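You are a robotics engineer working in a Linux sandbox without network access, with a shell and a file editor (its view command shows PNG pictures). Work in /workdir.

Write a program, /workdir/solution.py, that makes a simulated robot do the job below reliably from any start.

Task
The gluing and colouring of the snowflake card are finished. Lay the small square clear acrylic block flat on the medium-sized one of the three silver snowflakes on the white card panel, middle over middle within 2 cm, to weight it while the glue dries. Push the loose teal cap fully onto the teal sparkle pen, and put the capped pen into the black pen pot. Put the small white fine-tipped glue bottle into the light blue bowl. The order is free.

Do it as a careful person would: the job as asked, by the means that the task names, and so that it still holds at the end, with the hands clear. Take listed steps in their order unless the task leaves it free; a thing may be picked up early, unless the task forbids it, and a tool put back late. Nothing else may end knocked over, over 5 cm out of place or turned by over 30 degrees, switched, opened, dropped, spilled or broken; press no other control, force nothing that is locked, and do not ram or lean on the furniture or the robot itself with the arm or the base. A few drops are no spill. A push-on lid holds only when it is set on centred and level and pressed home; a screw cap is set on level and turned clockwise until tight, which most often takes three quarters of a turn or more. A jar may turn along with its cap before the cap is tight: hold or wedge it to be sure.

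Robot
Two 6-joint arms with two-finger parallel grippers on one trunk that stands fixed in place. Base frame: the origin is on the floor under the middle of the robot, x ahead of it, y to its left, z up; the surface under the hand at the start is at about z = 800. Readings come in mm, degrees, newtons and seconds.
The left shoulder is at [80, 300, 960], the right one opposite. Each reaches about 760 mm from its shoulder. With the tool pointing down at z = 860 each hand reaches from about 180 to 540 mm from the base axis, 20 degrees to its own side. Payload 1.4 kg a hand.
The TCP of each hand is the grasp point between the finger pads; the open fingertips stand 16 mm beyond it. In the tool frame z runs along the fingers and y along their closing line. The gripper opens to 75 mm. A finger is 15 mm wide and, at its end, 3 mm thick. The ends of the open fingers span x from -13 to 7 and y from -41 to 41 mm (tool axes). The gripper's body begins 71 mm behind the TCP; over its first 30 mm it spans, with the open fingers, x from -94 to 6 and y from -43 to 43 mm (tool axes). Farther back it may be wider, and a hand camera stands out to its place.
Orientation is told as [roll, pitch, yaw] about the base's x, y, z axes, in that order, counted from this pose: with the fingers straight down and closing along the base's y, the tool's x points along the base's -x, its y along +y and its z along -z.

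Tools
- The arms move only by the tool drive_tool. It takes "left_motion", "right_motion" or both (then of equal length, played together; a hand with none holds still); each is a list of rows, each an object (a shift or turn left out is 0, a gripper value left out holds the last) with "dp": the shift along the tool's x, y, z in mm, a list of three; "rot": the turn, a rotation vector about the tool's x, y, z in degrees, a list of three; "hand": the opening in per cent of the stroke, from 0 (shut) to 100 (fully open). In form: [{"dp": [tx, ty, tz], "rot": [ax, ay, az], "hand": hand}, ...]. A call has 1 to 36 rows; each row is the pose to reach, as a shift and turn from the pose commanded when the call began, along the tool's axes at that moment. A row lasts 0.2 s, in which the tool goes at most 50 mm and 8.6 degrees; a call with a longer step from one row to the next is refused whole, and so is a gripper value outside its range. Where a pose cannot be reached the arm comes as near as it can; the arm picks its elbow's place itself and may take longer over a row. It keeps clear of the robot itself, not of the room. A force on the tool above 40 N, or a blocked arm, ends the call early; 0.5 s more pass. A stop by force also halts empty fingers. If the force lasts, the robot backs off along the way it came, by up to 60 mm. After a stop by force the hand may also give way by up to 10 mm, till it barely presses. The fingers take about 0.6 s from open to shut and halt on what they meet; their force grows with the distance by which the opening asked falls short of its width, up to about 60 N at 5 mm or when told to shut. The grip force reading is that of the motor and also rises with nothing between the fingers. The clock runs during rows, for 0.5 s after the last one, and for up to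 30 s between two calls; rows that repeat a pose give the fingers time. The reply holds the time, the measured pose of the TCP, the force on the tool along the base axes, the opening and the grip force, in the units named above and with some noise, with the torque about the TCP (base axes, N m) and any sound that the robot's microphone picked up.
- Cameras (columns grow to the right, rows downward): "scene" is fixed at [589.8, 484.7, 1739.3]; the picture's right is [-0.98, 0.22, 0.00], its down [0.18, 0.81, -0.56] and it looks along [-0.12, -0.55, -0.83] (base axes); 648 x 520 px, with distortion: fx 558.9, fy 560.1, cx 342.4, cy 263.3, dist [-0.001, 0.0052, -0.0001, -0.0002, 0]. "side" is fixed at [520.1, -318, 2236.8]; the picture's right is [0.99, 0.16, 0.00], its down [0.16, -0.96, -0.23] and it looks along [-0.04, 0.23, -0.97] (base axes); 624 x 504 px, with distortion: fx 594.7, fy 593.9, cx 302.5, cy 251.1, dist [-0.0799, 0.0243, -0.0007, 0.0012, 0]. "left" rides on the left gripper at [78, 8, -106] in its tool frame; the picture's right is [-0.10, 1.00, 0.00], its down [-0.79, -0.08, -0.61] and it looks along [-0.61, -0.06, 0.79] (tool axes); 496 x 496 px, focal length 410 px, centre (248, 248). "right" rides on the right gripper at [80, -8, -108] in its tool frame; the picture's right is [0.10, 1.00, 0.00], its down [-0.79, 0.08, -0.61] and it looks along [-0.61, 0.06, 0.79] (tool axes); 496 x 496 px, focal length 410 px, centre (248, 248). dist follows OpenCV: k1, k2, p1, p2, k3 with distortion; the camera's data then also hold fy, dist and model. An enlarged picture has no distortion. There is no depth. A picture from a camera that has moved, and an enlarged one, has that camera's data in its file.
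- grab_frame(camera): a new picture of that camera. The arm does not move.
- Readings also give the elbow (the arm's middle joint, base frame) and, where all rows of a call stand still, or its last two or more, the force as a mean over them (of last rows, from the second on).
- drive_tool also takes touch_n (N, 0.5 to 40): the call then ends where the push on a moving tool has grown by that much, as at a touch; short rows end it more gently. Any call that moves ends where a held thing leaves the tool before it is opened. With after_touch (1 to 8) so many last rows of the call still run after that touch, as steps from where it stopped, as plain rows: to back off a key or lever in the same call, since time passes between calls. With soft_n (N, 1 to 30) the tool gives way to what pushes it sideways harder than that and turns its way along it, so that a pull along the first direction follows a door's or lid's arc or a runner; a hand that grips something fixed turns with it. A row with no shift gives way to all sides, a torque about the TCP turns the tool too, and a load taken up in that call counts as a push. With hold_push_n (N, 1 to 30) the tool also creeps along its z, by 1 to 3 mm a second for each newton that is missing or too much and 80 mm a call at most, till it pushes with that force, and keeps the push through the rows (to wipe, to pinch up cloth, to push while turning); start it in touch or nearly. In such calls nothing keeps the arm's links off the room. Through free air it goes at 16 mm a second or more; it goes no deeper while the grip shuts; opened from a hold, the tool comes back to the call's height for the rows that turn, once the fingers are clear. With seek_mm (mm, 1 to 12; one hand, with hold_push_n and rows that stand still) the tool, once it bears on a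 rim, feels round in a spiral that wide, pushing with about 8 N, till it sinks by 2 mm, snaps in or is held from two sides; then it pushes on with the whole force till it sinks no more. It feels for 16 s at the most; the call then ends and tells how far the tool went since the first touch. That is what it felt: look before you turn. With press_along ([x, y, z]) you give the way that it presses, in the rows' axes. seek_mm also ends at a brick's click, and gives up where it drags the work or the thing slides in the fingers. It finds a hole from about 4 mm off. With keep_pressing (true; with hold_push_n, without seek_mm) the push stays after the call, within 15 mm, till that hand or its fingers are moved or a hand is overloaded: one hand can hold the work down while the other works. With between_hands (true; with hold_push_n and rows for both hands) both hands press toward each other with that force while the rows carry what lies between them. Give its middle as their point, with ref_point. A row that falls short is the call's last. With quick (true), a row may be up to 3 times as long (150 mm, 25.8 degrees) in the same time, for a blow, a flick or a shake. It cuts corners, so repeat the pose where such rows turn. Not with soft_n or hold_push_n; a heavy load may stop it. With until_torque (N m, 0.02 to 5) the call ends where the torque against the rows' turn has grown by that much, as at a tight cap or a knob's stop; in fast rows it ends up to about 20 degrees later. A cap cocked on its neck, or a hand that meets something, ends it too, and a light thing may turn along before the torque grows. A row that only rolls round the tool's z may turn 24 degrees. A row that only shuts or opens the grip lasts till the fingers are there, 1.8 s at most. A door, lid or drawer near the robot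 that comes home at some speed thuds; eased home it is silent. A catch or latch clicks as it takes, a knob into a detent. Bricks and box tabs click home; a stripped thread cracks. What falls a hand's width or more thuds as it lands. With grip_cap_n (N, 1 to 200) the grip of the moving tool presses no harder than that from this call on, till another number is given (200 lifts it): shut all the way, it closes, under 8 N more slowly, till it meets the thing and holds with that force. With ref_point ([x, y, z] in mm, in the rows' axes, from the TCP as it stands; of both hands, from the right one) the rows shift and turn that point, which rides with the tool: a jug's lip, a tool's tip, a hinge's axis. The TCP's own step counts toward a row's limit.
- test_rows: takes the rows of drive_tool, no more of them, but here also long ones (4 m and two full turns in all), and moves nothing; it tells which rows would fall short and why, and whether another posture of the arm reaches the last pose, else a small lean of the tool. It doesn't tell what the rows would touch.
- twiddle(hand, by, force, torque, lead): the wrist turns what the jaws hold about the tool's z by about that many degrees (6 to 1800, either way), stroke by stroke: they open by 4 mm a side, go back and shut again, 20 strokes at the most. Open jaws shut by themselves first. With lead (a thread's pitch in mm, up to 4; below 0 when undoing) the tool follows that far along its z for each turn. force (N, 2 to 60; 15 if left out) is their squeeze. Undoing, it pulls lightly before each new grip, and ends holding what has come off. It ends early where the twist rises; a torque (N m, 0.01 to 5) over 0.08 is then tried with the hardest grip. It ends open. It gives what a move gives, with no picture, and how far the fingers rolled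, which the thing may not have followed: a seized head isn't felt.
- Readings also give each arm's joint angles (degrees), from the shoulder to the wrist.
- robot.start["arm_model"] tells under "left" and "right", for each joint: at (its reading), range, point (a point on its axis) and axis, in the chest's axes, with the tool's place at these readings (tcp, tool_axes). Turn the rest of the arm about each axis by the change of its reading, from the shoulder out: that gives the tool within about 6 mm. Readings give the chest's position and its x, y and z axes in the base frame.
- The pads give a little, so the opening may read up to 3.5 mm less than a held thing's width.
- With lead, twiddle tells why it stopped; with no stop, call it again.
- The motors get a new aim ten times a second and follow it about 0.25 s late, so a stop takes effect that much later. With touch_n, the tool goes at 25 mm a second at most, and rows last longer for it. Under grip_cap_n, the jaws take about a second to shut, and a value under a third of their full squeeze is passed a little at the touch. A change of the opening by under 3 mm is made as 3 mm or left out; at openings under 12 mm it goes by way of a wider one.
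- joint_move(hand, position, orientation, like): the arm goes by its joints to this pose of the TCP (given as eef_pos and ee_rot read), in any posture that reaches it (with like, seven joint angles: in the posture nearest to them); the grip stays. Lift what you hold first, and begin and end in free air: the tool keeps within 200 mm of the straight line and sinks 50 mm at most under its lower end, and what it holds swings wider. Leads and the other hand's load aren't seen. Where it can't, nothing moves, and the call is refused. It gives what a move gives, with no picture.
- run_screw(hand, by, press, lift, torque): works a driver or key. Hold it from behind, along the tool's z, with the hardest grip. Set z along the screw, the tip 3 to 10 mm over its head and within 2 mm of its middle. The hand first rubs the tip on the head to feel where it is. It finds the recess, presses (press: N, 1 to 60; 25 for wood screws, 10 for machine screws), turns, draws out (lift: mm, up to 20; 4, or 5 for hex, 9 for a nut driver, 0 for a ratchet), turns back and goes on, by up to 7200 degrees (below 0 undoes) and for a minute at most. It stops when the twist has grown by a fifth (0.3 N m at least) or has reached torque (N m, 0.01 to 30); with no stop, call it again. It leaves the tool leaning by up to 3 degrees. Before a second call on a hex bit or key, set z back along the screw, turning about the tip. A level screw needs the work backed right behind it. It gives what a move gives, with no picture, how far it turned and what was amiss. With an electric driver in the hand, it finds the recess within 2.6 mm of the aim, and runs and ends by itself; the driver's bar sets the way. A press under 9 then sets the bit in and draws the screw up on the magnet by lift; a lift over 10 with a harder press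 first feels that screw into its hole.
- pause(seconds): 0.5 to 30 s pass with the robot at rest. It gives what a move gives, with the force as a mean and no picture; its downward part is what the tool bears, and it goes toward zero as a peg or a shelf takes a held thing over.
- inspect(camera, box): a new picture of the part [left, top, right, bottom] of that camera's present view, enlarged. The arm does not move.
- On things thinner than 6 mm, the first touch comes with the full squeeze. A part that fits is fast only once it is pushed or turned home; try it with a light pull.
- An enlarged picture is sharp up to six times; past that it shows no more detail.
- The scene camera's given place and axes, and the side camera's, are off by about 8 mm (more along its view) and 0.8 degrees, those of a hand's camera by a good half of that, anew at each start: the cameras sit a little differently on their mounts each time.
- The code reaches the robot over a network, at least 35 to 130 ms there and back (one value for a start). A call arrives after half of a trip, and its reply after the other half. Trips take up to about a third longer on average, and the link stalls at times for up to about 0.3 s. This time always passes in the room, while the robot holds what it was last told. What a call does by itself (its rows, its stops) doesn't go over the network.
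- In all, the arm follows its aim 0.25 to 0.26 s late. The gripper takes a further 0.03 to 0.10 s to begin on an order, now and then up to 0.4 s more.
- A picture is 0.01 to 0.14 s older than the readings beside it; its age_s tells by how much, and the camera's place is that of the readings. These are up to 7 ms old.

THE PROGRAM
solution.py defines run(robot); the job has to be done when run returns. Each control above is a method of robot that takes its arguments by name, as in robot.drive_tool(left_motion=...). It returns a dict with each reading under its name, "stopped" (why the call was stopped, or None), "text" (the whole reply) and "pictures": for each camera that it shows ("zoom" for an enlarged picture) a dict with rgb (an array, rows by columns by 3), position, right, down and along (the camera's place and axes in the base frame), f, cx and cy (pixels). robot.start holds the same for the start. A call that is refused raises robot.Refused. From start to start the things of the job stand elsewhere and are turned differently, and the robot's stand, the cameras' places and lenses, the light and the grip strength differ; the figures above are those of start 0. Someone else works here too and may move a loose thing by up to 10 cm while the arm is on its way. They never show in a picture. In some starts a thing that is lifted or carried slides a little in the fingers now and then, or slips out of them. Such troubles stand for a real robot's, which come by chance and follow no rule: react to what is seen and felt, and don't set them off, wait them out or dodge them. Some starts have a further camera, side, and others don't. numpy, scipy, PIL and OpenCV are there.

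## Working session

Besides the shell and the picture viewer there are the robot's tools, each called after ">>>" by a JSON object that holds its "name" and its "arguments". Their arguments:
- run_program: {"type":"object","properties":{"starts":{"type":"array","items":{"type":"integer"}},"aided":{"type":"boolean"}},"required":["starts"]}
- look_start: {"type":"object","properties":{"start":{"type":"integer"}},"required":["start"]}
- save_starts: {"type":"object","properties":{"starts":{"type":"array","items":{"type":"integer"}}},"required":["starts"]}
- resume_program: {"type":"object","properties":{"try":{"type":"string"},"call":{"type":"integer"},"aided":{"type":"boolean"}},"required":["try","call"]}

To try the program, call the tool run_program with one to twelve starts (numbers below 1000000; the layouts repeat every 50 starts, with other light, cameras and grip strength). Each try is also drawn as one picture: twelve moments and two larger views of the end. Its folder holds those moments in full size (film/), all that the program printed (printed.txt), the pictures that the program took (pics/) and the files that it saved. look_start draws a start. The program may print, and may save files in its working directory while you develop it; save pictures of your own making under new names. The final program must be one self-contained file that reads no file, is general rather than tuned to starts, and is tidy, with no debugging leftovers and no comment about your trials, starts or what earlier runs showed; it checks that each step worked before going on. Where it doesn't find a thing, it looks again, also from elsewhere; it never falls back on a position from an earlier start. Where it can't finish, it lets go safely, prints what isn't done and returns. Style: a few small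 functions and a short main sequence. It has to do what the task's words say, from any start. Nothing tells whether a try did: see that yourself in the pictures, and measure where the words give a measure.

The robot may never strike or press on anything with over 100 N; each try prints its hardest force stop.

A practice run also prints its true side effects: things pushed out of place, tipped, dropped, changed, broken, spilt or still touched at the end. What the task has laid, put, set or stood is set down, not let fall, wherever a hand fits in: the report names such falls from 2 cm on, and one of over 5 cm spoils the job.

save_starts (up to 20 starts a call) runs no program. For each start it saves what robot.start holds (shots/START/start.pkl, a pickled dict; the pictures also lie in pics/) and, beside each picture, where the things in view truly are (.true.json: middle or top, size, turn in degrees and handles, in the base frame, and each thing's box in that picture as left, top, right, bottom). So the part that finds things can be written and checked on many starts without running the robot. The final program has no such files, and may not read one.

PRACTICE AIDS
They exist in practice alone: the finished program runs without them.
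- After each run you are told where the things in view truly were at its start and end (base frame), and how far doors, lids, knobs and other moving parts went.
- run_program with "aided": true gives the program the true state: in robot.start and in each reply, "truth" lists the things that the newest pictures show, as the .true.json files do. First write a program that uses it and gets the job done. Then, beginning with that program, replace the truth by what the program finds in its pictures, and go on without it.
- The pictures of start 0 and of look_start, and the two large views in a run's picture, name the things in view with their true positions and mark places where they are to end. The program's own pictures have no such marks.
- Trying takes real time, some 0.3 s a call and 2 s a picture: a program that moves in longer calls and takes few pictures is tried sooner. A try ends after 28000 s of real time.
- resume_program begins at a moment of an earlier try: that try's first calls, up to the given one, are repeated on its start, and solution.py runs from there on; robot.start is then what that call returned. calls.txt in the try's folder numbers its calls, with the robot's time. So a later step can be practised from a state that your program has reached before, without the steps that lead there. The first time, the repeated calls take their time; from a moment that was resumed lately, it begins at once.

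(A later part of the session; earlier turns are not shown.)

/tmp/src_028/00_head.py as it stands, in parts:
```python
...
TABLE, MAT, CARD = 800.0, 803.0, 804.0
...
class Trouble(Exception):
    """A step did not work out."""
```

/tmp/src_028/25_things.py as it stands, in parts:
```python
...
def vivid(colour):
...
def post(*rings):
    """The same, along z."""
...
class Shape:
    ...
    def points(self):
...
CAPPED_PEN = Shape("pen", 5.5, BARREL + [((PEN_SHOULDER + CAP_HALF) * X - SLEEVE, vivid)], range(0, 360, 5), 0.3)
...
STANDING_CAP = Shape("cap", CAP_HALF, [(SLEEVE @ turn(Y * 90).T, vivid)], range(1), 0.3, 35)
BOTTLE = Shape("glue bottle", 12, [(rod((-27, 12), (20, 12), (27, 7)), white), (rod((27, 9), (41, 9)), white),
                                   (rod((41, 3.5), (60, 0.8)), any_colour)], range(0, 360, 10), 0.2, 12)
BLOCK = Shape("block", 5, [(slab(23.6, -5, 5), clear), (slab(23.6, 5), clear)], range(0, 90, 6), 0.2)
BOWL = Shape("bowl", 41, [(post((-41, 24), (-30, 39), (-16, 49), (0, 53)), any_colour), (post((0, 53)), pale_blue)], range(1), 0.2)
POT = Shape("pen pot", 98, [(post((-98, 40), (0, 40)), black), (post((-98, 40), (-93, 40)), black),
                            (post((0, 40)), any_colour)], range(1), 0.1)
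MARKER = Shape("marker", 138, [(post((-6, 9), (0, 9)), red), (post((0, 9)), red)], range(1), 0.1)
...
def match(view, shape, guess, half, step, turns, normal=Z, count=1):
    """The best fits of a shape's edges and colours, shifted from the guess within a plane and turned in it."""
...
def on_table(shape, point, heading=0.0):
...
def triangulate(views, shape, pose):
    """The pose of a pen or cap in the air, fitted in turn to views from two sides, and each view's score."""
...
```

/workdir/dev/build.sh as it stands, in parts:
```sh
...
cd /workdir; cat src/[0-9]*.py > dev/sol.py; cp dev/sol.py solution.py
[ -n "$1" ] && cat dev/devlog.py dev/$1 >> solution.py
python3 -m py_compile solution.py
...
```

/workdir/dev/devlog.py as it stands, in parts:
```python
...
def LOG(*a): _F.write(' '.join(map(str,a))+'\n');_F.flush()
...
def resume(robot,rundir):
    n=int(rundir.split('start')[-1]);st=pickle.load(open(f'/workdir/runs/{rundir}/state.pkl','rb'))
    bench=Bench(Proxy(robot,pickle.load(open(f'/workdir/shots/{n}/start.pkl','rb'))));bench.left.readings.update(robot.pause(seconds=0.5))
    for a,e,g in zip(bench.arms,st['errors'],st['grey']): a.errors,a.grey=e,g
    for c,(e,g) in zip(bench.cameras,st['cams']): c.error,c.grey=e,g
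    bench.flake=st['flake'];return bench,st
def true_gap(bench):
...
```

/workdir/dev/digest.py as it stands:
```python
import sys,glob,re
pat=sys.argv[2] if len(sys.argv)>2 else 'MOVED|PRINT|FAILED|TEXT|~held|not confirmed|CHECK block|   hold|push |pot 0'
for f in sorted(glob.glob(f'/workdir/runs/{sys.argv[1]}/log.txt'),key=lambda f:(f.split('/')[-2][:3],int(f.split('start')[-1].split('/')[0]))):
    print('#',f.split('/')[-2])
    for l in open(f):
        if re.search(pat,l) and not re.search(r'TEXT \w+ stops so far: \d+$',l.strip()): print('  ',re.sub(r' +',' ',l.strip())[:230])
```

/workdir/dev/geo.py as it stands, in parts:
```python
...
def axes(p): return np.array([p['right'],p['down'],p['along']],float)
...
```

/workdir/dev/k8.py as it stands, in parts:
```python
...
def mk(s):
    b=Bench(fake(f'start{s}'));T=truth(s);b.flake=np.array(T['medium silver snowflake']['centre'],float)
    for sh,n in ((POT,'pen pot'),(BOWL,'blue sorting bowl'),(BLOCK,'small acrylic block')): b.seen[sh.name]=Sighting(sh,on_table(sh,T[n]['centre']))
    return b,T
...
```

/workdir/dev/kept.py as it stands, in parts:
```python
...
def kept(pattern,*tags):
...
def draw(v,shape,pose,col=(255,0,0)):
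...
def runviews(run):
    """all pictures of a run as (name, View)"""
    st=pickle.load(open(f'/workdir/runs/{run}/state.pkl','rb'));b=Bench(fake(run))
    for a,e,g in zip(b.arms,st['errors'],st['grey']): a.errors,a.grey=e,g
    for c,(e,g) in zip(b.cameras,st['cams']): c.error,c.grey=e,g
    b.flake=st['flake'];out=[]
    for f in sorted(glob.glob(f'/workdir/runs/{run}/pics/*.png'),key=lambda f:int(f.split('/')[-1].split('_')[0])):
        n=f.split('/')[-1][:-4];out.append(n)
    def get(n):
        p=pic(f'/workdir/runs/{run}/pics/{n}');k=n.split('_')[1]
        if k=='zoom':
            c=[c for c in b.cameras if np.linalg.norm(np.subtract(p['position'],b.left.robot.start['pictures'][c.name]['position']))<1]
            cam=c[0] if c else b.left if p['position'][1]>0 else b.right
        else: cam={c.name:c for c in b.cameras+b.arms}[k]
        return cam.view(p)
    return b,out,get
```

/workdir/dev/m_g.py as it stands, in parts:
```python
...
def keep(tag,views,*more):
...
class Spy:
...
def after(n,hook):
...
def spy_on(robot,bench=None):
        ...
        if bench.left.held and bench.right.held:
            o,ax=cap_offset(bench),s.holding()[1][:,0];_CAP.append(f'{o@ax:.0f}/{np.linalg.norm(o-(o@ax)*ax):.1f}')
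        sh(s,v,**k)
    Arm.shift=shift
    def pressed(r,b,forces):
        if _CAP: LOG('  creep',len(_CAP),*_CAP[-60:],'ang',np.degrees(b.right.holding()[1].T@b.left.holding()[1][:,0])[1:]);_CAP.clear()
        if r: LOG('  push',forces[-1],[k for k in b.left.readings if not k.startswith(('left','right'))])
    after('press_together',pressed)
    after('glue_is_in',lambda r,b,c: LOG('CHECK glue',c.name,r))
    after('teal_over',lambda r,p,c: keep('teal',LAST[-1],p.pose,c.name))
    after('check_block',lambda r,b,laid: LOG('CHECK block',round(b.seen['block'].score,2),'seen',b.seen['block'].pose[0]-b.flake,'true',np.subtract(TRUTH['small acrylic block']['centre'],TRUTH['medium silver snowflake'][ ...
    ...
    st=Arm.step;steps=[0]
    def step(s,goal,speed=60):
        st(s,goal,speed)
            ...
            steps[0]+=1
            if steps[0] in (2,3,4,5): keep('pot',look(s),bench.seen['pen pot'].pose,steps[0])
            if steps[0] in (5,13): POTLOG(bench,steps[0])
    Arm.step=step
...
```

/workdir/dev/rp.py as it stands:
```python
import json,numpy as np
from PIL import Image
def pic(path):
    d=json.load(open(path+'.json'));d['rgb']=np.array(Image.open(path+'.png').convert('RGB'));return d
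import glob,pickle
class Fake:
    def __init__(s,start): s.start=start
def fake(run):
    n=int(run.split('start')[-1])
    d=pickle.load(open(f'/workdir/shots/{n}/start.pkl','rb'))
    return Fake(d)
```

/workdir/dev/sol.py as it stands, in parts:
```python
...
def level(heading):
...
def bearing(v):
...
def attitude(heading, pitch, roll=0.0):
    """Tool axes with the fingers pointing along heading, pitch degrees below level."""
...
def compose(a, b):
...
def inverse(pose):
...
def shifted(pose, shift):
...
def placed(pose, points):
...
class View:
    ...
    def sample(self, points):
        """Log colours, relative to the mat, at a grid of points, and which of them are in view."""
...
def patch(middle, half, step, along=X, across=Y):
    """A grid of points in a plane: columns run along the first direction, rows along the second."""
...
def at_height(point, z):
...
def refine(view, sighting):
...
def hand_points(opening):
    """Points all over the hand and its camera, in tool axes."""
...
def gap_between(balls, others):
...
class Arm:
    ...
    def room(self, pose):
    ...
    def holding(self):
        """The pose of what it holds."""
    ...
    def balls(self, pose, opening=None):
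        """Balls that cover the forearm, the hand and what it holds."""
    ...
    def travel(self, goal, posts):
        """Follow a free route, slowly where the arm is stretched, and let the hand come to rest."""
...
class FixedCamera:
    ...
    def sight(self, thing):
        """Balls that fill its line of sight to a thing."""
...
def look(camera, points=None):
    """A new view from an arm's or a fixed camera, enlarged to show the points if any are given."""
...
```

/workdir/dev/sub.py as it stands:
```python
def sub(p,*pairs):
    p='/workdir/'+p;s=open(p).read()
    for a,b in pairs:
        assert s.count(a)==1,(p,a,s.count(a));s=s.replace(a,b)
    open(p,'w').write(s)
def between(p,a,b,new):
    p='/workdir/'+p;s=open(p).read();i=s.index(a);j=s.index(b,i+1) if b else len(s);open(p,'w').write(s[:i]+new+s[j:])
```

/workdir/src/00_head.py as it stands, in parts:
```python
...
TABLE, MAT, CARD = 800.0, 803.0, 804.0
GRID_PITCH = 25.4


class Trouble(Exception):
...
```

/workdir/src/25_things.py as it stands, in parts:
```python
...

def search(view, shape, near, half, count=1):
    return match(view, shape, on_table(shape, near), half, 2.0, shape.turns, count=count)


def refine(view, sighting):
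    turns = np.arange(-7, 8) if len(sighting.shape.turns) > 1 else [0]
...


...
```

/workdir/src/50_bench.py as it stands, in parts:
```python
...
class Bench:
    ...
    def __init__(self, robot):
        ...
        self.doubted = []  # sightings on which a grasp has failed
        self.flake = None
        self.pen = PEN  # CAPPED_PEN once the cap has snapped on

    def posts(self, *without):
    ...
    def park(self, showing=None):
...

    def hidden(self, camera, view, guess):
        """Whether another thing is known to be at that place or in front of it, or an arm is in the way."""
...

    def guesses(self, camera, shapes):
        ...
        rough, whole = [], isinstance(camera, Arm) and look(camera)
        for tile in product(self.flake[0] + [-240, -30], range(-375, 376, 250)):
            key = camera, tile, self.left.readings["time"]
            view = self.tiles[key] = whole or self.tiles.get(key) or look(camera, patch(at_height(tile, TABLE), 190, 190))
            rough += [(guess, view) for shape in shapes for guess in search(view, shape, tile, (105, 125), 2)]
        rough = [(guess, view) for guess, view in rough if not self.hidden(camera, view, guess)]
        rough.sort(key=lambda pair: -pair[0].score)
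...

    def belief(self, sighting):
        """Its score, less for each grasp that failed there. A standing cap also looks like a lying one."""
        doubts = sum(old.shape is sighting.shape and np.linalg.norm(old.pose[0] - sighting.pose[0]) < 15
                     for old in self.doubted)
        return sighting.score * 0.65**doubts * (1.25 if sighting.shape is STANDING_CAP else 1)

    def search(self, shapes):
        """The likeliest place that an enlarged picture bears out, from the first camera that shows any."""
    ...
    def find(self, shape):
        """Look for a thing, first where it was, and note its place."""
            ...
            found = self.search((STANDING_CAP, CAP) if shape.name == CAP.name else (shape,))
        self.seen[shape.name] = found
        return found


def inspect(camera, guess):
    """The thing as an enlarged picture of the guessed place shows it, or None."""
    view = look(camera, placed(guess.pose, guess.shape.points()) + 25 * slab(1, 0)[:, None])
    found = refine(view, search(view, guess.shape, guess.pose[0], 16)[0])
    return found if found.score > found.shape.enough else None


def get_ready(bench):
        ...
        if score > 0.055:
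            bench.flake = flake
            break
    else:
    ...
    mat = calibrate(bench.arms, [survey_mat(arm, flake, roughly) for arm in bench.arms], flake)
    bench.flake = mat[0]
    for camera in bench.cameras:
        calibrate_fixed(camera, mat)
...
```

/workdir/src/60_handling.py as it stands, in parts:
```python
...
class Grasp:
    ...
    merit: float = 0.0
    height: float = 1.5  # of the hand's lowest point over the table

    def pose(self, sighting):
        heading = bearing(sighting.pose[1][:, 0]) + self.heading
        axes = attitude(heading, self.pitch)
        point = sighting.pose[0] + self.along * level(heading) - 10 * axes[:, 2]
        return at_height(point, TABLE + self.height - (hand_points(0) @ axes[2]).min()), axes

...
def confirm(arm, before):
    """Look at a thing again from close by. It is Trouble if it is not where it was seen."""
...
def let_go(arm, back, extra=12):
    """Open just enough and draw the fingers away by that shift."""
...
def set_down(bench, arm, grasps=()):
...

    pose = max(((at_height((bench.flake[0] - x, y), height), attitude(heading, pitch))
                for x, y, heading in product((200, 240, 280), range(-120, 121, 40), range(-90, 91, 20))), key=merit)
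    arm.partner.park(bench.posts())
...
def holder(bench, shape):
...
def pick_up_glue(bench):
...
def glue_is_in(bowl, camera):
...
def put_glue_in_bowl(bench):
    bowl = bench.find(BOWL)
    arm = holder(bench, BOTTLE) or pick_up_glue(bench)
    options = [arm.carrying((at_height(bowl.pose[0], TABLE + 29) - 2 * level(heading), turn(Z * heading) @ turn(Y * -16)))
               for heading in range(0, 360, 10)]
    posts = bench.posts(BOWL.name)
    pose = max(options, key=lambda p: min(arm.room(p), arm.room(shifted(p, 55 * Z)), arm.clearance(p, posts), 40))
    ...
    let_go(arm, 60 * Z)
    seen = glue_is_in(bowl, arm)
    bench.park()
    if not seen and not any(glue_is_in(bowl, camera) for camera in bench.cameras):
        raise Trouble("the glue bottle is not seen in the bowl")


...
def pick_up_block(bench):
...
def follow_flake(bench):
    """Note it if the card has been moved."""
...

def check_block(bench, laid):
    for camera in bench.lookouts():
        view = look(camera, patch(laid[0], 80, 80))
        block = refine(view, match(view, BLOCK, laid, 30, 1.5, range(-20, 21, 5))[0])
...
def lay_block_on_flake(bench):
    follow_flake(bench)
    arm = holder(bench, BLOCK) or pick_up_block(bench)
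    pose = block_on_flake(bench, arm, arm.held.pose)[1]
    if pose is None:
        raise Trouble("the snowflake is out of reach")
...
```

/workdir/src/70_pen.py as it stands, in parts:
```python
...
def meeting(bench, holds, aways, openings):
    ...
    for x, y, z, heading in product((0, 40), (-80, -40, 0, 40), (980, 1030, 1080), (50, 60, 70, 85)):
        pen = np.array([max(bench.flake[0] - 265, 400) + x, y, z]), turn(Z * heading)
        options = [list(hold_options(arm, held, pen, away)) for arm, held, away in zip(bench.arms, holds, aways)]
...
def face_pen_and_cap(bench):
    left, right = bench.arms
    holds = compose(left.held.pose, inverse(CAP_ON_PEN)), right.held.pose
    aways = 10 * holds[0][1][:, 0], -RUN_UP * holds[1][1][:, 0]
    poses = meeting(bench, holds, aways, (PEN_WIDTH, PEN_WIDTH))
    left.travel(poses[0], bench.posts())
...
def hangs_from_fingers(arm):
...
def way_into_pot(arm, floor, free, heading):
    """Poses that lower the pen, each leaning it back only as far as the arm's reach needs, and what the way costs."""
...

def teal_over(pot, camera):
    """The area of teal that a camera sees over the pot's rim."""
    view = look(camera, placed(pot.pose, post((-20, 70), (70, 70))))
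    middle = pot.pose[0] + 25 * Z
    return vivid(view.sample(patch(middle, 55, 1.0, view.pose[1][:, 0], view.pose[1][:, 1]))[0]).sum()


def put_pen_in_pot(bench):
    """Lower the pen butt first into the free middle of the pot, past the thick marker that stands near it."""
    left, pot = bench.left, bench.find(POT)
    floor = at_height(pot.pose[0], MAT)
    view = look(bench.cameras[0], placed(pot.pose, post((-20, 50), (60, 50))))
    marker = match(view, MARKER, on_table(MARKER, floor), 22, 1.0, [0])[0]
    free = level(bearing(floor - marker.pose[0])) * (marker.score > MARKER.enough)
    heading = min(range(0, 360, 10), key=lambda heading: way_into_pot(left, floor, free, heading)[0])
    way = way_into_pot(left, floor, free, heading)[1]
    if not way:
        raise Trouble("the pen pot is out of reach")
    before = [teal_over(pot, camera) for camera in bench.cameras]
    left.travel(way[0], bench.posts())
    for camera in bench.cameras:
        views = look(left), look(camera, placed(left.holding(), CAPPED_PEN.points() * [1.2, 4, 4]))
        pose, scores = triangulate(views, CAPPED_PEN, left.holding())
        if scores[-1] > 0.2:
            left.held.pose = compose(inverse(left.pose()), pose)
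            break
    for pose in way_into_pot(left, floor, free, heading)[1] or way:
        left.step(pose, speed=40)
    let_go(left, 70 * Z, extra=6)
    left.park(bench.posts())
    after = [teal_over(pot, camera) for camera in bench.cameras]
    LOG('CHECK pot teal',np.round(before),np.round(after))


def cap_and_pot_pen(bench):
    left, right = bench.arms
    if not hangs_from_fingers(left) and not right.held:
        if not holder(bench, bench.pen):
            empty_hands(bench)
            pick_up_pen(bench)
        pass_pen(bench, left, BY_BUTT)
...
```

```bash
cd /workdir/dev; python3 - <<'EOF'
from sub import *
sub('src/00_head.py',("GRID_PITCH = 25.4\n","GRID_PITCH = 25.4\nMAT_MIDDLE, MAT_HALF = np.array([47.0, -14.0, 0.0]), np.array([159.0, 216.0])  # from the snowflake\n"))
between('src/25_things.py','def search(view, shape','def refine','')
sub('src/50_bench.py',
("        self.flake = None\n","        self.flake = self.mat = None\n        self.bare_pot = None  # the teal seen over the pot before the pen went in\n"),
('''    def hidden(self, camera, view, guess):''','''    def grounded(self, guess):
        """The guess, raised if the mat lies under it."""
        lift = (CARD - TABLE) * (abs(guess.pose[0] - self.mat)[:2] < MAT_HALF).all()
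        return replace(guess, pose=shifted(guess.pose, lift * Z))

    def hidden(self, camera, view, guess):'''),
("product(self.flake[0] + [-240, -30], range(-375, 376, 250))","product(self.mat[0] + [-290, -80], range(-375, 376, 250))"),
("""            rough += [(guess, view) for shape in shapes for guess in search(view, shape, tile, (105, 125), 2)]
""","""            rough += [(self.grounded(guess), view) for shape in shapes
                      for guess in match(view, shape, on_table(shape, tile), (105, 125), 2.0, shape.turns, count=2)]
"""),
('''        """Its score, less for each grasp that failed there. A standing cap also looks like a lying one."""''',
 '''        """Its score, less far out and for each grasp that failed there. A standing cap also looks like a lying one."""'''),
("""        return sighting.score * 0.65**doubts * (1.25 if sighting.shape is STANDING_CAP else 1)""",
"""        nearness = 1 - np.linalg.norm(sighting.pose[0] - self.mat + 250 * X) / 2000
        return sighting.score * nearness * 0.65**doubts * (1.25 if sighting.shape is STANDING_CAP else 1)"""),
("search(view, guess.shape, guess.pose[0], 16)[0]","match(view, guess.shape, guess.pose, 16, 2.0, guess.shape.turns)[0]"),
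("            bench.flake = flake\n            break","            bench.flake, bench.mat = flake, flake + MAT_MIDDLE\n            break"),
("    bench.flake = mat[0]\n","    bench.flake, bench.mat = mat[0], mat[0] + MAT_MIDDLE\n"),
('''        self.seen[shape.name] = found
        return found
''','''        self.seen[shape.name] = found
        return found

    def check_in_place(self, thing):
        """It is Trouble if the cameras that have a free view of a thing no longer see it there."""
        free = [camera for camera in self.cameras
                if all(gap_between(camera.sight(thing), arm.balls(arm.pose())) > -10 for arm in self.arms)]
        if free and not any(now and np.linalg.norm(now.pose[0] - thing.pose[0]) < 12
                            for now in (inspect(camera, thing) for camera in free)):
            raise Trouble(f"the {thing.shape.name} is no longer where it was seen")
'''))
sub('src/60_handling.py',
("        return at_height(point, TABLE + self.height - (hand_points(0) @ axes[2]).min()), axes",
 "        return at_height(point, ground + self.height - (hand_points(0) @ axes[2]).min()), axes"),
("        axes = attitude(heading, self.pitch)\n","        axes, ground = attitude(heading, self.pitch), sighting.pose[0][2] - sighting.shape.height\n"),
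("# of the hand's lowest point over the table","# of the hand's lowest point over what the thing lies on"),
("at_height((bench.flake[0] - x, y), height)","at_height((bench.mat[0] - MAT_HALF[0] - x, y), height)"),
("product((200, 240, 280), range(-120","product((90, 130, 170), range(-120"),
('''    bowl = bench.find(BOWL)
    arm = holder(bench, BOTTLE) or pick_up_glue(bench)
''','''    bowl = bench.find(BOWL)
    if not holder(bench, BOTTLE) and BOTTLE.name not in bench.seen and any(glue_is_in(bowl, c) for c in bench.cameras):
        return
    arm = holder(bench, BOTTLE) or pick_up_glue(bench)
'''),
('''    seen = glue_is_in(bowl, arm)
    bench.park()
    if not seen and not any(glue_is_in(bowl, camera) for camera in bench.cameras):
        raise Trouble("the glue bottle is not seen in the bowl")
''','''    if not glue_is_in(confirm(arm, bowl), arm):
        raise Trouble("the glue bottle is not seen in the bowl")
'''),
("""def check_block(bench, laid):
""","""def check_block(bench, laid):
    follow_flake(bench)
"""),
("""    arm = holder(bench, BLOCK) or pick_up_block(bench)
""","""    arm = holder(bench, BLOCK) or pick_up_block(bench)
    follow_flake(bench)
"""))
between('src/70_pen.py','def teal_over(pot, camera):','def cap_and_pot_pen','''def teal_over(pot, camera):
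    """The area of teal that a camera sees over the pot's rim."""
    view = look(camera, placed(pot.pose, post((-20, 70), (70, 70))))
    middle = pot.pose[0] + 25 * Z
    return vivid(view.sample(patch(middle, 55, 1.0, view.pose[1][:, 0], view.pose[1][:, 1]))[0]).sum()


def pen_is_in_pot(bench):
    if bench.bare_pot is None or holder(bench, CAPPED_PEN):
        return False
    pot = bench.find(POT)
    return any(teal_over(pot, camera) > bare + 60 for camera, bare in zip(bench.cameras, bench.bare_pot))


def see_hanging_pen(bench):
    """Correct how the left hand holds the capped pen, from its own view and that of a camera in the room."""
    left = bench.left
    for camera in bench.cameras:
        views = look(left), look(camera, placed(left.holding(), CAPPED_PEN.points() * [1.2, 4, 4]))
        pose, scores = triangulate(views, CAPPED_PEN, left.holding())
        if scores[-1] > 0.2:
            left.held.pose = compose(inverse(left.pose()), pose)
            return


def put_pen_in_pot(bench):
    """Lower the pen butt first into the free middle of the pot, past the thick marker that stands near it."""
    left, pot = bench.left, bench.find(POT)
    floor = at_height(pot.pose[0], MAT)
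    view = look(bench.cameras[0], placed(pot.pose, post((-20, 50), (60, 50))))
    marker = match(view, MARKER, on_table(MARKER, floor), 22, 1.0, [0])[0]
    free = level(bearing(floor - marker.pose[0])) * (marker.score > MARKER.enough)
    heading = min(range(0, 360, 10), key=lambda heading: way_into_pot(left, floor, free, heading)[0])
    way = way_into_pot(left, floor, free, heading)[1]
    if not way:
        raise Trouble("the pen pot is out of reach")
    bench.bare_pot = [teal_over(pot, camera) for camera in bench.cameras]
    left.travel(way[0], bench.posts())
    see_hanging_pen(bench)
    bench.check_in_place(pot)
    way, passed = way_into_pot(left, floor, free, heading)[1] or way, []
    try:
        for pose in way:
            passed.append(pose)
            left.step(pose, speed=40)
        bench.check_in_place(pot)
    except Trouble:
        for pose in passed[::-1]:
            left.step(pose)
        raise
    let_go(left, 70 * Z, extra=6)
    if not pen_is_in_pot(bench):
        raise Trouble("the pen is not seen in the pot")


''')
sub('src/70_pen.py',("""    left, right = bench.arms
    if not hangs_from_fingers(left) and not right.held:""","""    left, right = bench.arms
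    if pen_is_in_pot(bench):
        return
    if not hangs_from_fingers(left) and not right.held:"""),
("max(bench.flake[0] - 265, 400)","max(bench.mat[0] - 312, 400)"))
sub('dev/m_g.py',("    after('teal_over',lambda r,p,c: keep('teal',LAST[-1],p.pose,c.name))","    after('teal_over',lambda r,p,c: LOG('  teal',c.name,round(r)))"),
("            if steps[0] in (2,3,4,5): keep('pot',look(s),bench.seen['pen pot'].pose,steps[0])\n",""),
("    after('glue_is_in',lambda r,b,c: LOG('CHECK glue',c.name,r))","""    def gl(r,b,c):
        sc=match(LAST[-1],BOTTLE,(at_height(b.pose[0], TABLE + 25), np.eye(3)),20,1.5,BOTTLE.turns)[0].score;LOG('CHECK glue',c.name,r,round(sc,2),'bowl',round(b.score,2))
    after('glue_is_in',gl)
    after('put_glue_in_bowl',lambda r,b: [glue_is_in(b.find(BOWL),c) for c in b.cameras])
    after('get_ready',lambda r,b: [glue_is_in(b.seen['bowl'],c) for c in b.cameras])"""))
sub('dev/k8.py',("b.flake=np.array(T['medium silver snowflake']['centre'],float)","b.flake=np.array(T['medium silver snowflake']['centre'],float);b.mat=b.flake+MAT_MIDDLE"))
sub('dev/kept.py',("b.flake=st['flake'];","b.flake=st['flake'];b.mat=b.flake+MAT_MIDDLE;"))
sub('dev/devlog.py',("bench.flake=st['flake'];","bench.flake=st['flake'];bench.mat=bench.flake+MAT_MIDDLE;"))
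EOF
grep -n "search(" ../src/*.py; ./build.sh m_g.py
```

```text
../src/50_bench.py:67:    def search(self, shapes):
../src/50_bench.py:83:            found = self.search((STANDING_CAP, CAP) if shape.name == CAP.name else (shape,))
UNDEFINED tweak in run
```

>>> {"name": "run_program", "arguments": {"starts": [10,11,18,19,20,21], "aided": true}}

```text
start 10: the program ran to its end; ended at 458 s after 323 calls; force stops 0; side effects: none; picture: runs/031_start10/film.png
truly, at the start (base frame, mm): small acrylic block middle [565.0, -58.0, 805.0], turned 146.0 degrees; medium silver snowflake middle [727.0, 3.0, 804.0], turned -88.0 degrees; teal sparkle pen middle [495.0, 99.0, 806.0], turned -90.0 degrees; pen pot middle [525.0, 237.0, 849.0], turned 120.0 degrees; fine-tip glue bottle middle [575.0, -120.0, 812.0], turned -90.0 degrees; blue sorting bowl middle [470.0, -232.0, 821.0], turned 153.0 degrees; pencil middle [493.0, 237.0, 889.0], turned 1.0 degrees; pen middle [512.0, 262.0, 875.0], turned -58.0 degrees; pen middle [510.0, 213.0, 875.0], turned 56.0 degrees; pen middle [538.0, 262.0, 875.0], turned -120.0 degrees; marker pen middle [531.0, 222.0, 871.0], turned -134.0 degrees; pencil middle [557.0, 237.0, 889.0], turned -178.0 degrees; silver sparkle pen middle [664.0, -368.0, 806.0], turned 95.0 degrees; glue nozzle middle [615.0, -120.0, 812.0], turned -90.0 degrees; silver pen cap middle [669.0, -424.0, 806.0], turned 95.0 degrees; teal pen cap middle [560.0, 130.0, 820.0], turned -90.0 degrees
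truly, at the end (base frame, mm): small acrylic block middle [724.0, 3.0, 809.0], turned 156.0 degrees; medium silver snowflake middle [727.0, 2.0, 804.0], turned -88.0 degrees; teal sparkle pen middle [526.0, 240.0, 873.0], turned -36.0 degrees; pen pot middle [525.0, 237.0, 849.0], turned 120.0 degrees; fine-tip glue bottle middle [469.0, -232.0, 827.0], turned -92.0 degrees; blue sorting bowl middle [470.0, -232.0, 821.0], turned 153.0 degrees; pencil middle [493.0, 237.0, 889.0], turned 1.0 degrees; teal pen cap middle [526.0, 240.0, 929.0], turned -155.0 degrees; pen middle [512.0, 262.0, 875.0], turned -58.0 degrees; pen middle [510.0, 213.0, 875.0], turned 56.0 degrees; pen middle [538.0, 262.0, 875.0], turned -120.0 degrees; glue nozzle middle [507.0, -233.0, 838.0], turned -92.0 degrees; marker pen middle [531.0, 222.0, 871.0], turned -133.0 degrees; pencil middle [557.0, 237.0, 889.0], turned -178.0 degrees

start 11: the program ran to its end; ended at 680 s after 461 calls; force stops 0; side effects: none; picture: runs/031_start11/film.png
truly, at the start (base frame, mm): small acrylic block middle [492.0, 82.0, 805.0], turned -117.0 degrees; medium silver snowflake middle [727.0, 103.0, 804.0], turned -88.0 degrees; teal sparkle pen middle [495.0, 199.0, 806.0], turned -90.0 degrees; pen pot middle [424.0, 323.0, 849.0], turned -99.0 degrees; fine-tip glue bottle middle [575.0, -20.0, 812.0], turned -90.0 degrees; blue sorting bowl middle [455.0, -242.0, 821.0], turned 102.0 degrees; pencil middle [449.0, 303.0, 889.0], turned 142.0 degrees; pen middle [451.0, 332.0, 875.0], turned -163.0 degrees; pen middle [419.0, 295.0, 875.0], turned 83.0 degrees; marker pen middle [429.0, 339.0, 871.0], turned 7.0 degrees; pen middle [398.0, 312.0, 875.0], turned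 21.0 degrees; pencil middle [399.0, 343.0, 889.0], turned -37.0 degrees; teal pen cap middle [560.0, 230.0, 820.0], turned -90.0 degrees; large acrylic block middle [655.0, 375.0, 806.0], turned -82.0 degrees; white background card middle [670.0, 500.0, 800.0], turned -94.0 degrees; silver sparkle pen middle [664.0, -268.0, 806.0], turned 95.0 degrees
truly, at the end (base frame, mm): small acrylic block middle [488.0, -41.0, 805.0], turned 110.0 degrees; medium silver snowflake middle [727.0, 103.0, 804.0], turned -88.0 degrees; teal sparkle pen middle [444.0, 73.0, 806.0], turned -20.0 degrees; pen pot middle [424.0, 323.0, 849.0], turned -99.0 degrees; fine-tip glue bottle middle [454.0, -243.0, 827.0], turned -39.0 degrees; blue sorting bowl middle [455.0, -242.0, 821.0], turned 101.0 degrees; pencil middle [399.0, 343.0, 889.0], turned -37.0 degrees; pen middle [398.0, 312.0, 875.0], turned 21.0 degrees; pen middle [419.0, 295.0, 875.0], turned 83.0 degrees; pencil middle [449.0, 303.0, 889.0], turned 142.0 degrees; marker pen middle [429.0, 339.0, 871.0], turned 7.0 degrees; pen middle [451.0, 332.0, 875.0], turned -163.0 degrees; glue nozzle middle [479.0, -214.0, 838.0], turned -39.0 degrees; teal pen cap middle [560.0, 230.0, 820.0], turned -90.0 degrees

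start 18: the program ran to its end; ended at 433 s after 317 calls; force stops 0; side effects: none; picture: runs/031_start18/film.png
truly, at the start (base frame, mm): small acrylic block middle [452.0, 110.0, 805.0], turned -46.0 degrees; medium silver snowflake middle [627.0, 53.0, 804.0], turned -88.0 degrees; teal sparkle pen middle [395.0, 149.0, 806.0], turned -90.0 degrees; pen pot middle [394.0, 325.0, 849.0], turned 103.0 degrees; fine-tip glue bottle middle [475.0, -70.0, 812.0], turned -90.0 degrees; blue sorting bowl middle [417.0, -237.0, 821.0], turned 9.0 degrees; pencil middle [425.0, 316.0, 889.0], turned 165.0 degrees; large acrylic block middle [555.0, 325.0, 806.0], turned -82.0 degrees; pen middle [414.0, 346.0, 875.0], turned -137.0 degrees; marker pen middle [396.0, 308.0, 871.0], turned -150.0 degrees; pen middle [388.0, 353.0, 875.0], turned -75.0 degrees; pen middle [373.0, 306.0, 875.0], turned 39.0 degrees; teal pen cap middle [460.0, 180.0, 820.0], turned -90.0 degrees; pencil middle [363.0, 334.0, 889.0], turned -16.0 degrees; cream note card middle [655.0, 325.0, 800.0], turned -87.0 degrees; white background card middle [570.0, 450.0, 800.0], turned -94.0 degrees
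truly, at the end (base frame, mm): small acrylic block middle [630.0, 50.0, 809.0], turned -114.0 degrees; medium silver snowflake middle [626.0, 53.0, 804.0], turned -88.0 degrees; teal sparkle pen middle [400.0, 326.0, 873.0], turned -23.0 degrees; pen pot middle [394.0, 325.0, 849.0], turned 103.0 degrees; fine-tip glue bottle middle [416.0, -237.0, 827.0], turned -48.0 degrees; blue sorting bowl middle [417.0, -237.0, 821.0], turned 9.0 degrees; teal pen cap middle [400.0, 326.0, 929.0], turned 174.0 degrees; pencil middle [363.0, 334.0, 889.0], turned -16.0 degrees; pen middle [373.0, 306.0, 875.0], turned 39.0 degrees; pen middle [388.0, 353.0, 875.0], turned -75.0 degrees; pencil middle [425.0, 316.0, 889.0], turned 165.0 degrees; pen middle [414.0, 346.0, 875.0], turned -137.0 degrees; marker pen middle [396.0, 308.0, 871.0], turned -150.0 degrees; glue nozzle middle [441.0, -209.0, 839.0], turned -48.0 degrees; large acrylic block middle [555.0, 325.0, 806.0], turned -82.0 degrees; silver sparkle pen middle [564.0, -318.0, 806.0], turned 95.0 degrees

start 19: the program ran to its end; ended at 397 s after 278 calls; force stops 0; side effects: none; picture: runs/031_start19/film.png
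truly, at the start (base frame, mm): small acrylic block middle [452.0, -12.0, 805.0], turned 69.0 degrees; medium silver snowflake middle [627.0, 3.0, 804.0], turned -88.0 degrees; teal sparkle pen middle [395.0, 99.0, 806.0], turned -90.0 degrees; pen pot middle [380.0, 329.0, 849.0], turned -158.0 degrees; fine-tip glue bottle middle [475.0, -120.0, 812.0], turned -90.0 degrees; blue sorting bowl middle [433.0, -360.0, 821.0], turned -144.0 degrees; large acrylic block middle [555.0, 275.0, 806.0], turned -82.0 degrees; pen middle [402.0, 311.0, 875.0], turned 138.0 degrees; marker pen middle [396.0, 333.0, 871.0], turned -51.0 degrees; pencil middle [376.0, 297.0, 889.0], turned 83.0 degrees; pencil middle [384.0, 361.0, 889.0], turned -96.0 degrees; white background card middle [570.0, 400.0, 800.0], turned -94.0 degrees; pen middle [354.0, 319.0, 875.0], turned 24.0 degrees; pen middle [357.0, 346.0, 875.0], turned -38.0 degrees; cream note card middle [655.0, 275.0, 800.0], turned -87.0 degrees; teal pen cap middle [460.0, 130.0, 820.0], turned -90.0 degrees
truly, at the end (base frame, mm): small acrylic block middle [625.0, 3.0, 809.0], turned 153.0 degrees; medium silver snowflake middle [626.0, 3.0, 804.0], turned -88.0 degrees; teal sparkle pen middle [380.0, 325.0, 873.0], turned -1.0 degrees; pen pot middle [380.0, 329.0, 849.0], turned -158.0 degrees; fine-tip glue bottle middle [433.0, -360.0, 827.0], turned -60.0 degrees; blue sorting bowl middle [433.0, -360.0, 821.0], turned -144.0 degrees; teal pen cap middle [380.0, 325.0, 929.0], turned -34.0 degrees; pencil middle [384.0, 361.0, 889.0], turned -96.0 degrees; pencil middle [376.0, 297.0, 889.0], turned 83.0 degrees; pen middle [357.0, 346.0, 875.0], turned -38.0 degrees; pen middle [354.0, 319.0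, 875.0], turned 24.0 degrees; pen middle [402.0, 311.0, 875.0], turned 138.0 degrees; marker pen middle [396.0, 333.0, 871.0], turned -51.0 degrees; glue nozzle middle [466.0, -341.0, 839.0], turned -60.0 degrees; silver sparkle pen middle [564.0, -368.0, 806.0], turned 95.0 degrees; large acrylic block middle [555.0, 275.0, 806.0], turned -82.0 degrees

start 20: the program ran to its end; ended at 407 s after 279 calls; force stops 0; side effects: none; picture: runs/031_start20/film.png
truly, at the start (base frame, mm): small acrylic block middle [475.0, 83.0, 805.0], turned 99.0 degrees; medium silver snowflake middle [677.0, 103.0, 804.0], turned -88.0 degrees; teal sparkle pen middle [445.0, 199.0, 806.0], turned -90.0 degrees; pen pot middle [485.0, 388.0, 849.0], turned 61.0 degrees; fine-tip glue bottle middle [525.0, -20.0, 812.0], turned -90.0 degrees; blue sorting bowl middle [504.0, -270.0, 821.0], turned 77.0 degrees; pen middle [457.0, 388.0, 875.0], turned -3.0 degrees; marker pen middle [475.0, 375.0, 871.0], turned 168.0 degrees; pencil middle [502.0, 361.0, 889.0], turned 123.0 degrees; pencil middle [468.0, 415.0, 889.0], turned -58.0 degrees; pen middle [514.0, 390.0, 875.0], turned -179.0 degrees; teal pen cap middle [510.0, 230.0, 820.0], turned -90.0 degrees; pen middle [499.0, 412.0, 875.0], turned -117.0 degrees; silver sparkle pen middle [614.0, -268.0, 806.0], turned 95.0 degrees; large acrylic block middle [605.0, 375.0, 806.0], turned -82.0 degrees; silver pen cap middle [619.0, -324.0, 806.0], turned 95.0 degrees
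truly, at the end (base frame, mm): small acrylic block middle [678.0, 102.0, 809.0], turned 72.0 degrees; medium silver snowflake middle [676.0, 103.0, 804.0], turned -88.0 degrees; teal sparkle pen middle [491.0, 393.0, 873.0], turned 30.0 degrees; pen pot middle [485.0, 388.0, 849.0], turned 61.0 degrees; fine-tip glue bottle middle [503.0, -271.0, 827.0], turned -90.0 degrees; blue sorting bowl middle [504.0, -270.0, 821.0], turned 77.0 degrees; teal pen cap middle [491.0, 393.0, 929.0], turned -59.0 degrees; pen middle [457.0, 388.0, 875.0], turned -3.0 degrees; pencil middle [468.0, 415.0, 889.0], turned -58.0 degrees; pencil middle [502.0, 361.0, 889.0], turned 123.0 degrees; marker pen middle [475.0, 375.0, 871.0], turned 168.0 degrees; pen middle [499.0, 412.0, 875.0], turned -117.0 degrees; pen middle [514.0, 390.0, 875.0], turned -179.0 degrees; glue nozzle middle [541.0, -271.0, 838.0], turned -90.0 degrees; large acrylic block middle [605.0, 375.0, 806.0], turned -82.0 degrees; medium snowflake die middle [595.0, -425.0, 800.0], turned -90.0 degrees

start 21: the program ran to its end; ended at 421 s after 307 calls; force stops 0; side effects: none; picture: runs/031_start21/film.png
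truly, at the start (base frame, mm): small acrylic block middle [387.0, -25.0, 805.0], turned 49.0 degrees; medium silver snowflake middle [627.0, 3.0, 804.0], turned -88.0 degrees; teal sparkle pen middle [395.0, 99.0, 806.0], turned -90.0 degrees; pen pot middle [399.0, 345.0, 849.0], turned -41.0 degrees; fine-tip glue bottle middle [475.0, -120.0, 812.0], turned -90.0 degrees; blue sorting bowl middle [362.0, -256.0, 821.0], turned 175.0 degrees; pen middle [420.0, 326.0, 875.0], turned 141.0 degrees; pencil middle [429.0, 356.0, 889.0], turned -160.0 degrees; large acrylic block middle [555.0, 275.0, 806.0], turned -82.0 degrees; pen middle [395.0, 317.0, 875.0], turned 79.0 degrees; pen middle [405.0, 373.0, 875.0], turned -105.0 degrees; marker pen middle [388.0, 358.0, 871.0], turned 66.0 degrees; pencil middle [369.0, 334.0, 889.0], turned 21.0 degrees; white background card middle [570.0, 400.0, 800.0], turned -94.0 degrees; cream note card middle [655.0, 275.0, 800.0], turned -87.0 degrees; teal pen cap middle [460.0, 130.0, 820.0], turned -90.0 degrees
truly, at the end (base frame, mm): small acrylic block middle [630.0, 1.0, 809.0], turned 62.0 degrees; medium silver snowflake middle [626.0, 3.0, 804.0], turned -88.0 degrees; teal sparkle pen middle [406.0, 338.0, 873.0], turned -39.0 degrees; pen pot middle [399.0, 345.0, 849.0], turned -41.0 degrees; fine-tip glue bottle middle [362.0, -257.0, 827.0], turned -20.0 degrees; blue sorting bowl middle [362.0, -256.0, 821.0], turned 175.0 degrees; teal pen cap middle [406.0, 338.0, 929.0], turned -75.0 degrees; pencil middle [369.0, 334.0, 889.0], turned 21.0 degrees; pen middle [395.0, 317.0, 875.0], turned 79.0 degrees; pencil middle [429.0, 356.0, 889.0], turned -160.0 degrees; pen middle [405.0, 373.0, 875.0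], turned -105.0 degrees; marker pen middle [388.0, 358.0, 871.0], turned 66.0 degrees; pen middle [420.0, 326.0, 875.0], turned 141.0 degrees; glue nozzle middle [375.0, -221.0, 839.0], turned -20.0 degrees; large acrylic block middle [555.0, 275.0, 806.0], turned -82.0 degrees; silver sparkle pen middle [564.0, -368.0, 806.0], turned 95.0 degrees
```

```bash
cd /workdir; python3 dev/digest.py '031*' 'MOVED|PRINT|CRASH|TEXT|CHECK|pot 13|mouth|  teal|flake' | grep -v "joint 4 at its end"
```

```text
# 031_start10
   CHECK glue scene False 0.02 bowl 0.77
   CHECK glue side False 0.02 bowl 0.77
   CHECK glue right True 0.57 bowl 0.48
   CHECK glue scene True 0.19 bowl 0.64
   CHECK glue side True 0.39 bowl 0.63
   234s PRINT Setback: the pen had to be moved first.
   teal scene 1
   teal side 5
   pot 13 est butt [-1.2 3.7 10. ] true butt [ 1.2 4. 11.6] mid [ 0. 4. 81.]
   teal scene 247
   flake [0. 0. 0.] 0.105
   flake [0. 0. 0.] 0.1
   flake [0. 3. 0.] 0.065
   CHECK block 0.29 seen [-0.1 -4. 5. ] true [-3. 1. 5.]
   == lay_block_on_flake 458s [-14. -25. 102. 69. 82. -13.] [-14. -27. 103. 68. 83. -13.]
   458s PRINT Done.
# 031_start11
   CHECK glue scene False 0.04 bowl 0.79
   CHECK glue side False 0.01 bowl 0.79
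   CHECK glue right True 0.49 bowl 0.26
   CHECK glue scene True 0.18 bowl 0.69
   CHECK glue side True 0.45 bowl 0.69
   281s PRINT Setback: the pen had to be moved first.
   309s PRINT Setback: the left hand does not reach so far.
   322s PRINT Setback: the left hand does not reach so far.
   398s PRINT Setback: the pen had to be moved first.
   431s PRINT Setback: the left hand does not reach so far.
   443s PRINT Setback: the left hand does not reach so far.
   flake [0. 0. 0.] 0.147
   519s PRINT Setback: the block had to be moved first.
   flake [0. 0. 0.] 0.147
   568s PRINT Setback: the block had to be moved first.
   flake [0. 0. 0.] 0.148
   622s PRINT Setback: the block had to be moved first.
   flake [0. 0. 0.] 0.148
   671s PRINT Setback: the block had to be moved first.
   680s PRINT Not done: the pen is not capped and in the pot; the block is not on the snowflake.
# 031_start18
   CHECK glue scene False 0.02 bowl 0.78
   CHECK glue side False 0.0 bowl 0.78
   176s PRINT Setback: the bowl is no longer where it was seen.
   CHECK glue right True 0.34 bowl 0.22
   CHECK glue scene True 0.14 bowl 0.7
   CHECK glue side True 0.28 bowl 0.7
   teal scene 1
   teal side 8
   pot 13 est butt [ 2.2 3.4 11.5] true butt [ 7.7 1.8 12.6] mid [ 4. 3. 82.]
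   teal scene 459
   flake [0. 0. 0.] 0.142
   flake [0. 0. 0.] 0.143
   flake [-2. 1. 0.] 0.059
   CHECK block 0.53 seen [ 3. -2.4 5. ] true [ 4. -3. 5.]
   == lay_block_on_flake 433s [-13. -26. 102. 68. 83. -13.] [-14. -26. 102. 68. 82. -10.]
   433s PRINT Done.
# 031_start19
   CHECK glue scene False 0.02 bowl 0.77
   CHECK glue side False 0.01 bowl 0.77
   CHECK glue right True 0.43 bowl 0.38
   CHECK glue scene False 0.04 bowl 0.67
   CHECK glue side True 0.37 bowl 0.67
   teal scene 1
   teal side 8
   pot 13 est butt [-3.7 -0.8 8.2] true butt [ 1.2 -4. 11.9] mid [ 0. -4. 80.]
   teal scene 445
   flake [0. 0. 0.] 0.151
   flake [0. 0. 0.] 0.152
   flake [-2. 3. 0.] 0.068
   CHECK block 0.53 seen [-2.1 -0.4 5. ] true [-1. 0. 5.]
   == lay_block_on_flake 397s [-15. -27. 102. 68. 81. -10.] [-15. -28. 102. 67. 81. -13.]
   397s PRINT Done.
# 031_start20
   CHECK glue scene False 0.01 bowl 0.66
   CHECK glue side False 0.0 bowl 0.66
   CHECK glue right True 0.53 bowl 0.41
   CHECK glue scene True 0.24 bowl 0.54
   CHECK glue side True 0.2 bowl 0.55
   teal scene 2
   teal side 4
   pot 13 est butt [ 4.4 4.3 10.4] true butt [ 5.2 4. 13.9] mid [ 4. 4. 82.]
   teal scene 452
   flake [0. 0. 0.] 0.148
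   flake [0. 0. 0.] 0.148
   flake [-1. -1. 0.] 0.061
   CHECK block 0.51 seen [ 0.7 -0.1 5. ] true [ 2. -1. 5.]
   == lay_block_on_flake 407s [-14. -24. 102. 69. 80. -12.] [-16. -27. 103. 68. 80. -11.]
   407s PRINT Done.
# 031_start21
   CHECK glue scene False 0.01 bowl 0.66
   CHECK glue side False 0.03 bowl 0.66
   CHECK glue right True 0.49 bowl 0.32
   CHECK glue scene True 0.15 bowl 0.53
   CHECK glue side True 0.41 bowl 0.53
   teal scene 2
   teal side 0
   pot 13 est butt [ 3.3 -2.9 8.4] true butt [ 6. -7. 9.6] mid [ 6. -7. 79.]
   teal scene 416
   flake [0. 0. 0.] 0.096
   368s PRINT Setback: the left hand misses the block.
   ~MOVED small acrylic block [387. -25. 805.] -> [440. 53. 805.] yaw 56.0 tilt 0 between 356s and 380s
   flake [0. 0. 0.] 0.096
   flake [0. 0. 0.] 0.099
   flake [-5. 1. 0.] 0.034
   CHECK block 0.38 seen [ 2.3 -1.4 5. ] true [ 4. -2. 5.]
   == lay_block_on_flake 421s [-15. -25. 102. 69. 81. -10.] [-16. -27. 103. 68. 81. -9.]
   421s PRINT Done.
```

```bash
cd /workdir/dev; grep -h "confirm bowl" ../runs/03*/log.txt | tr '\n' ';' | tr -s ' '; echo; sed -n '/get_ready/,/put_glue/p' ../runs/031_start18/log.txt | tail -12 | cut -c1-170; cat > k20.py <<'EOF'
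from kept import *
ims=[]
for run,tag,vs,T,name,pose in kept('031_start1[18]','confirm','confirm!'):
    if name!='bowl': continue
    v=vs[0];now=refine(v,match(v,BOWL,pose,24,1.5,[0])[0]);print(run,tag,now.score,now.pose[0]-pose[0])
    ims.append(draw(v,BOWL,now.pose))
ims=(ims+[ims[0]*0]*6)[:6]
cv2.imwrite('/workdir/v/k20.png',np.vstack([np.hstack(ims[i:i+3]) for i in (0,3)])[...,::-1])
EOF
timeout 300 python3 k20.py
```

```text
 confirm bowl 0.5 [-4. -2. 0.]; confirm bowl 0.34 [-2. -2.5 0. ]; confirm bowl 0.46 [-5.5 -4. 0. ]; confirm bowl 0.41 [-5.5 1.5 0. ]; confirm bowl 0.4 [-0.5 -1.5 0. ]; confirm bowl 0.21 [-3. -6.5 0. ]; confirm bowl 0.42 [-4. -2. 0.]; confirm bowl 0.48 [-2.5 -2. 0. ]; confirm bowl 0.37 [-2.5 -3.5 0. ]; confirm bowl 0.26 [0. 0. 0.]; confirm bowl 0.16 [-2. -7.5 0. ]; confirm bowl 0.22 [-2.5 -5.5 0. ]; confirm bowl 0.41 [ 0.5 -2.5 0. ]; confirm bowl 0.38 [ 4. -1.5 0. ]; confirm bowl 0.42 [-5.5 -2.5 0. ]; confirm bowl 0.41 [-5.5 -2.5 0. ]; confirm bowl 0.26 [-3. -3.5 0. ]; confirm bowl 0.32 [-2.5 -2. 0. ];
135s inspect scene bowl@[ 416.2 -237.5  841. ]/0:0.78 -> bowl@[ 416.2 -237.5  841. ]/0:0.77 cpu0.1
135s inspect scene glue bottle@[472.2 -69.  812. ]/-0:0.33 -> glue bottle@[472.2 -69.  812. ]/-0:0.32 cpu0.2
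135s best_grasp glue bottle@[472.2 -69.  812. ]/-0:0.32 -> right h0 p65 a0 cpu0.1
  confirm glue bottle 0.38 [-3.  0.  0.]
  grip right 23.5 14.0 [464.4 -69.1 818.8] [-3.1, -1.6, 1.2]
171s lift glue bottle@[472.2 -69.  812. ]/-0:0.32 right h0 p65 a0 -> right cpu0.3
176s PRINT Setback: the bowl is no longer where it was seen.
184s inspect scene bowl@[ 416.2 -237.5  841. ]/0:0.77 -> bowl@[ 416.2 -237.5  841. ]/0:0.78 cpu0.0
  confirm bowl 0.16 [-2.  -7.5  0. ]
  confirm bowl 0.22 [-2.5 -5.5  0. ]
CHECK glue right True 0.34 bowl 0.22
== put_glue_in_bowl 196s [-15. -25. 102.  69.  81. -12.] [ -1.   2. 127.  20.  61. -42.]
031_start11 confirm 0.37094091611525243 [-2.5 -3.5  0. ]
031_start11 confirm 0.26398833890339185 [0. 0. 0.]
031_start18 confirm! 0.08317170891027088 [-1.5 -8.5  0. ]
031_start18 confirm 0.16014235479903174 [-2.  -7.5  0. ]
031_start18 confirm 0.2213490265731724 [-2.5 -5.5  0. ]
```

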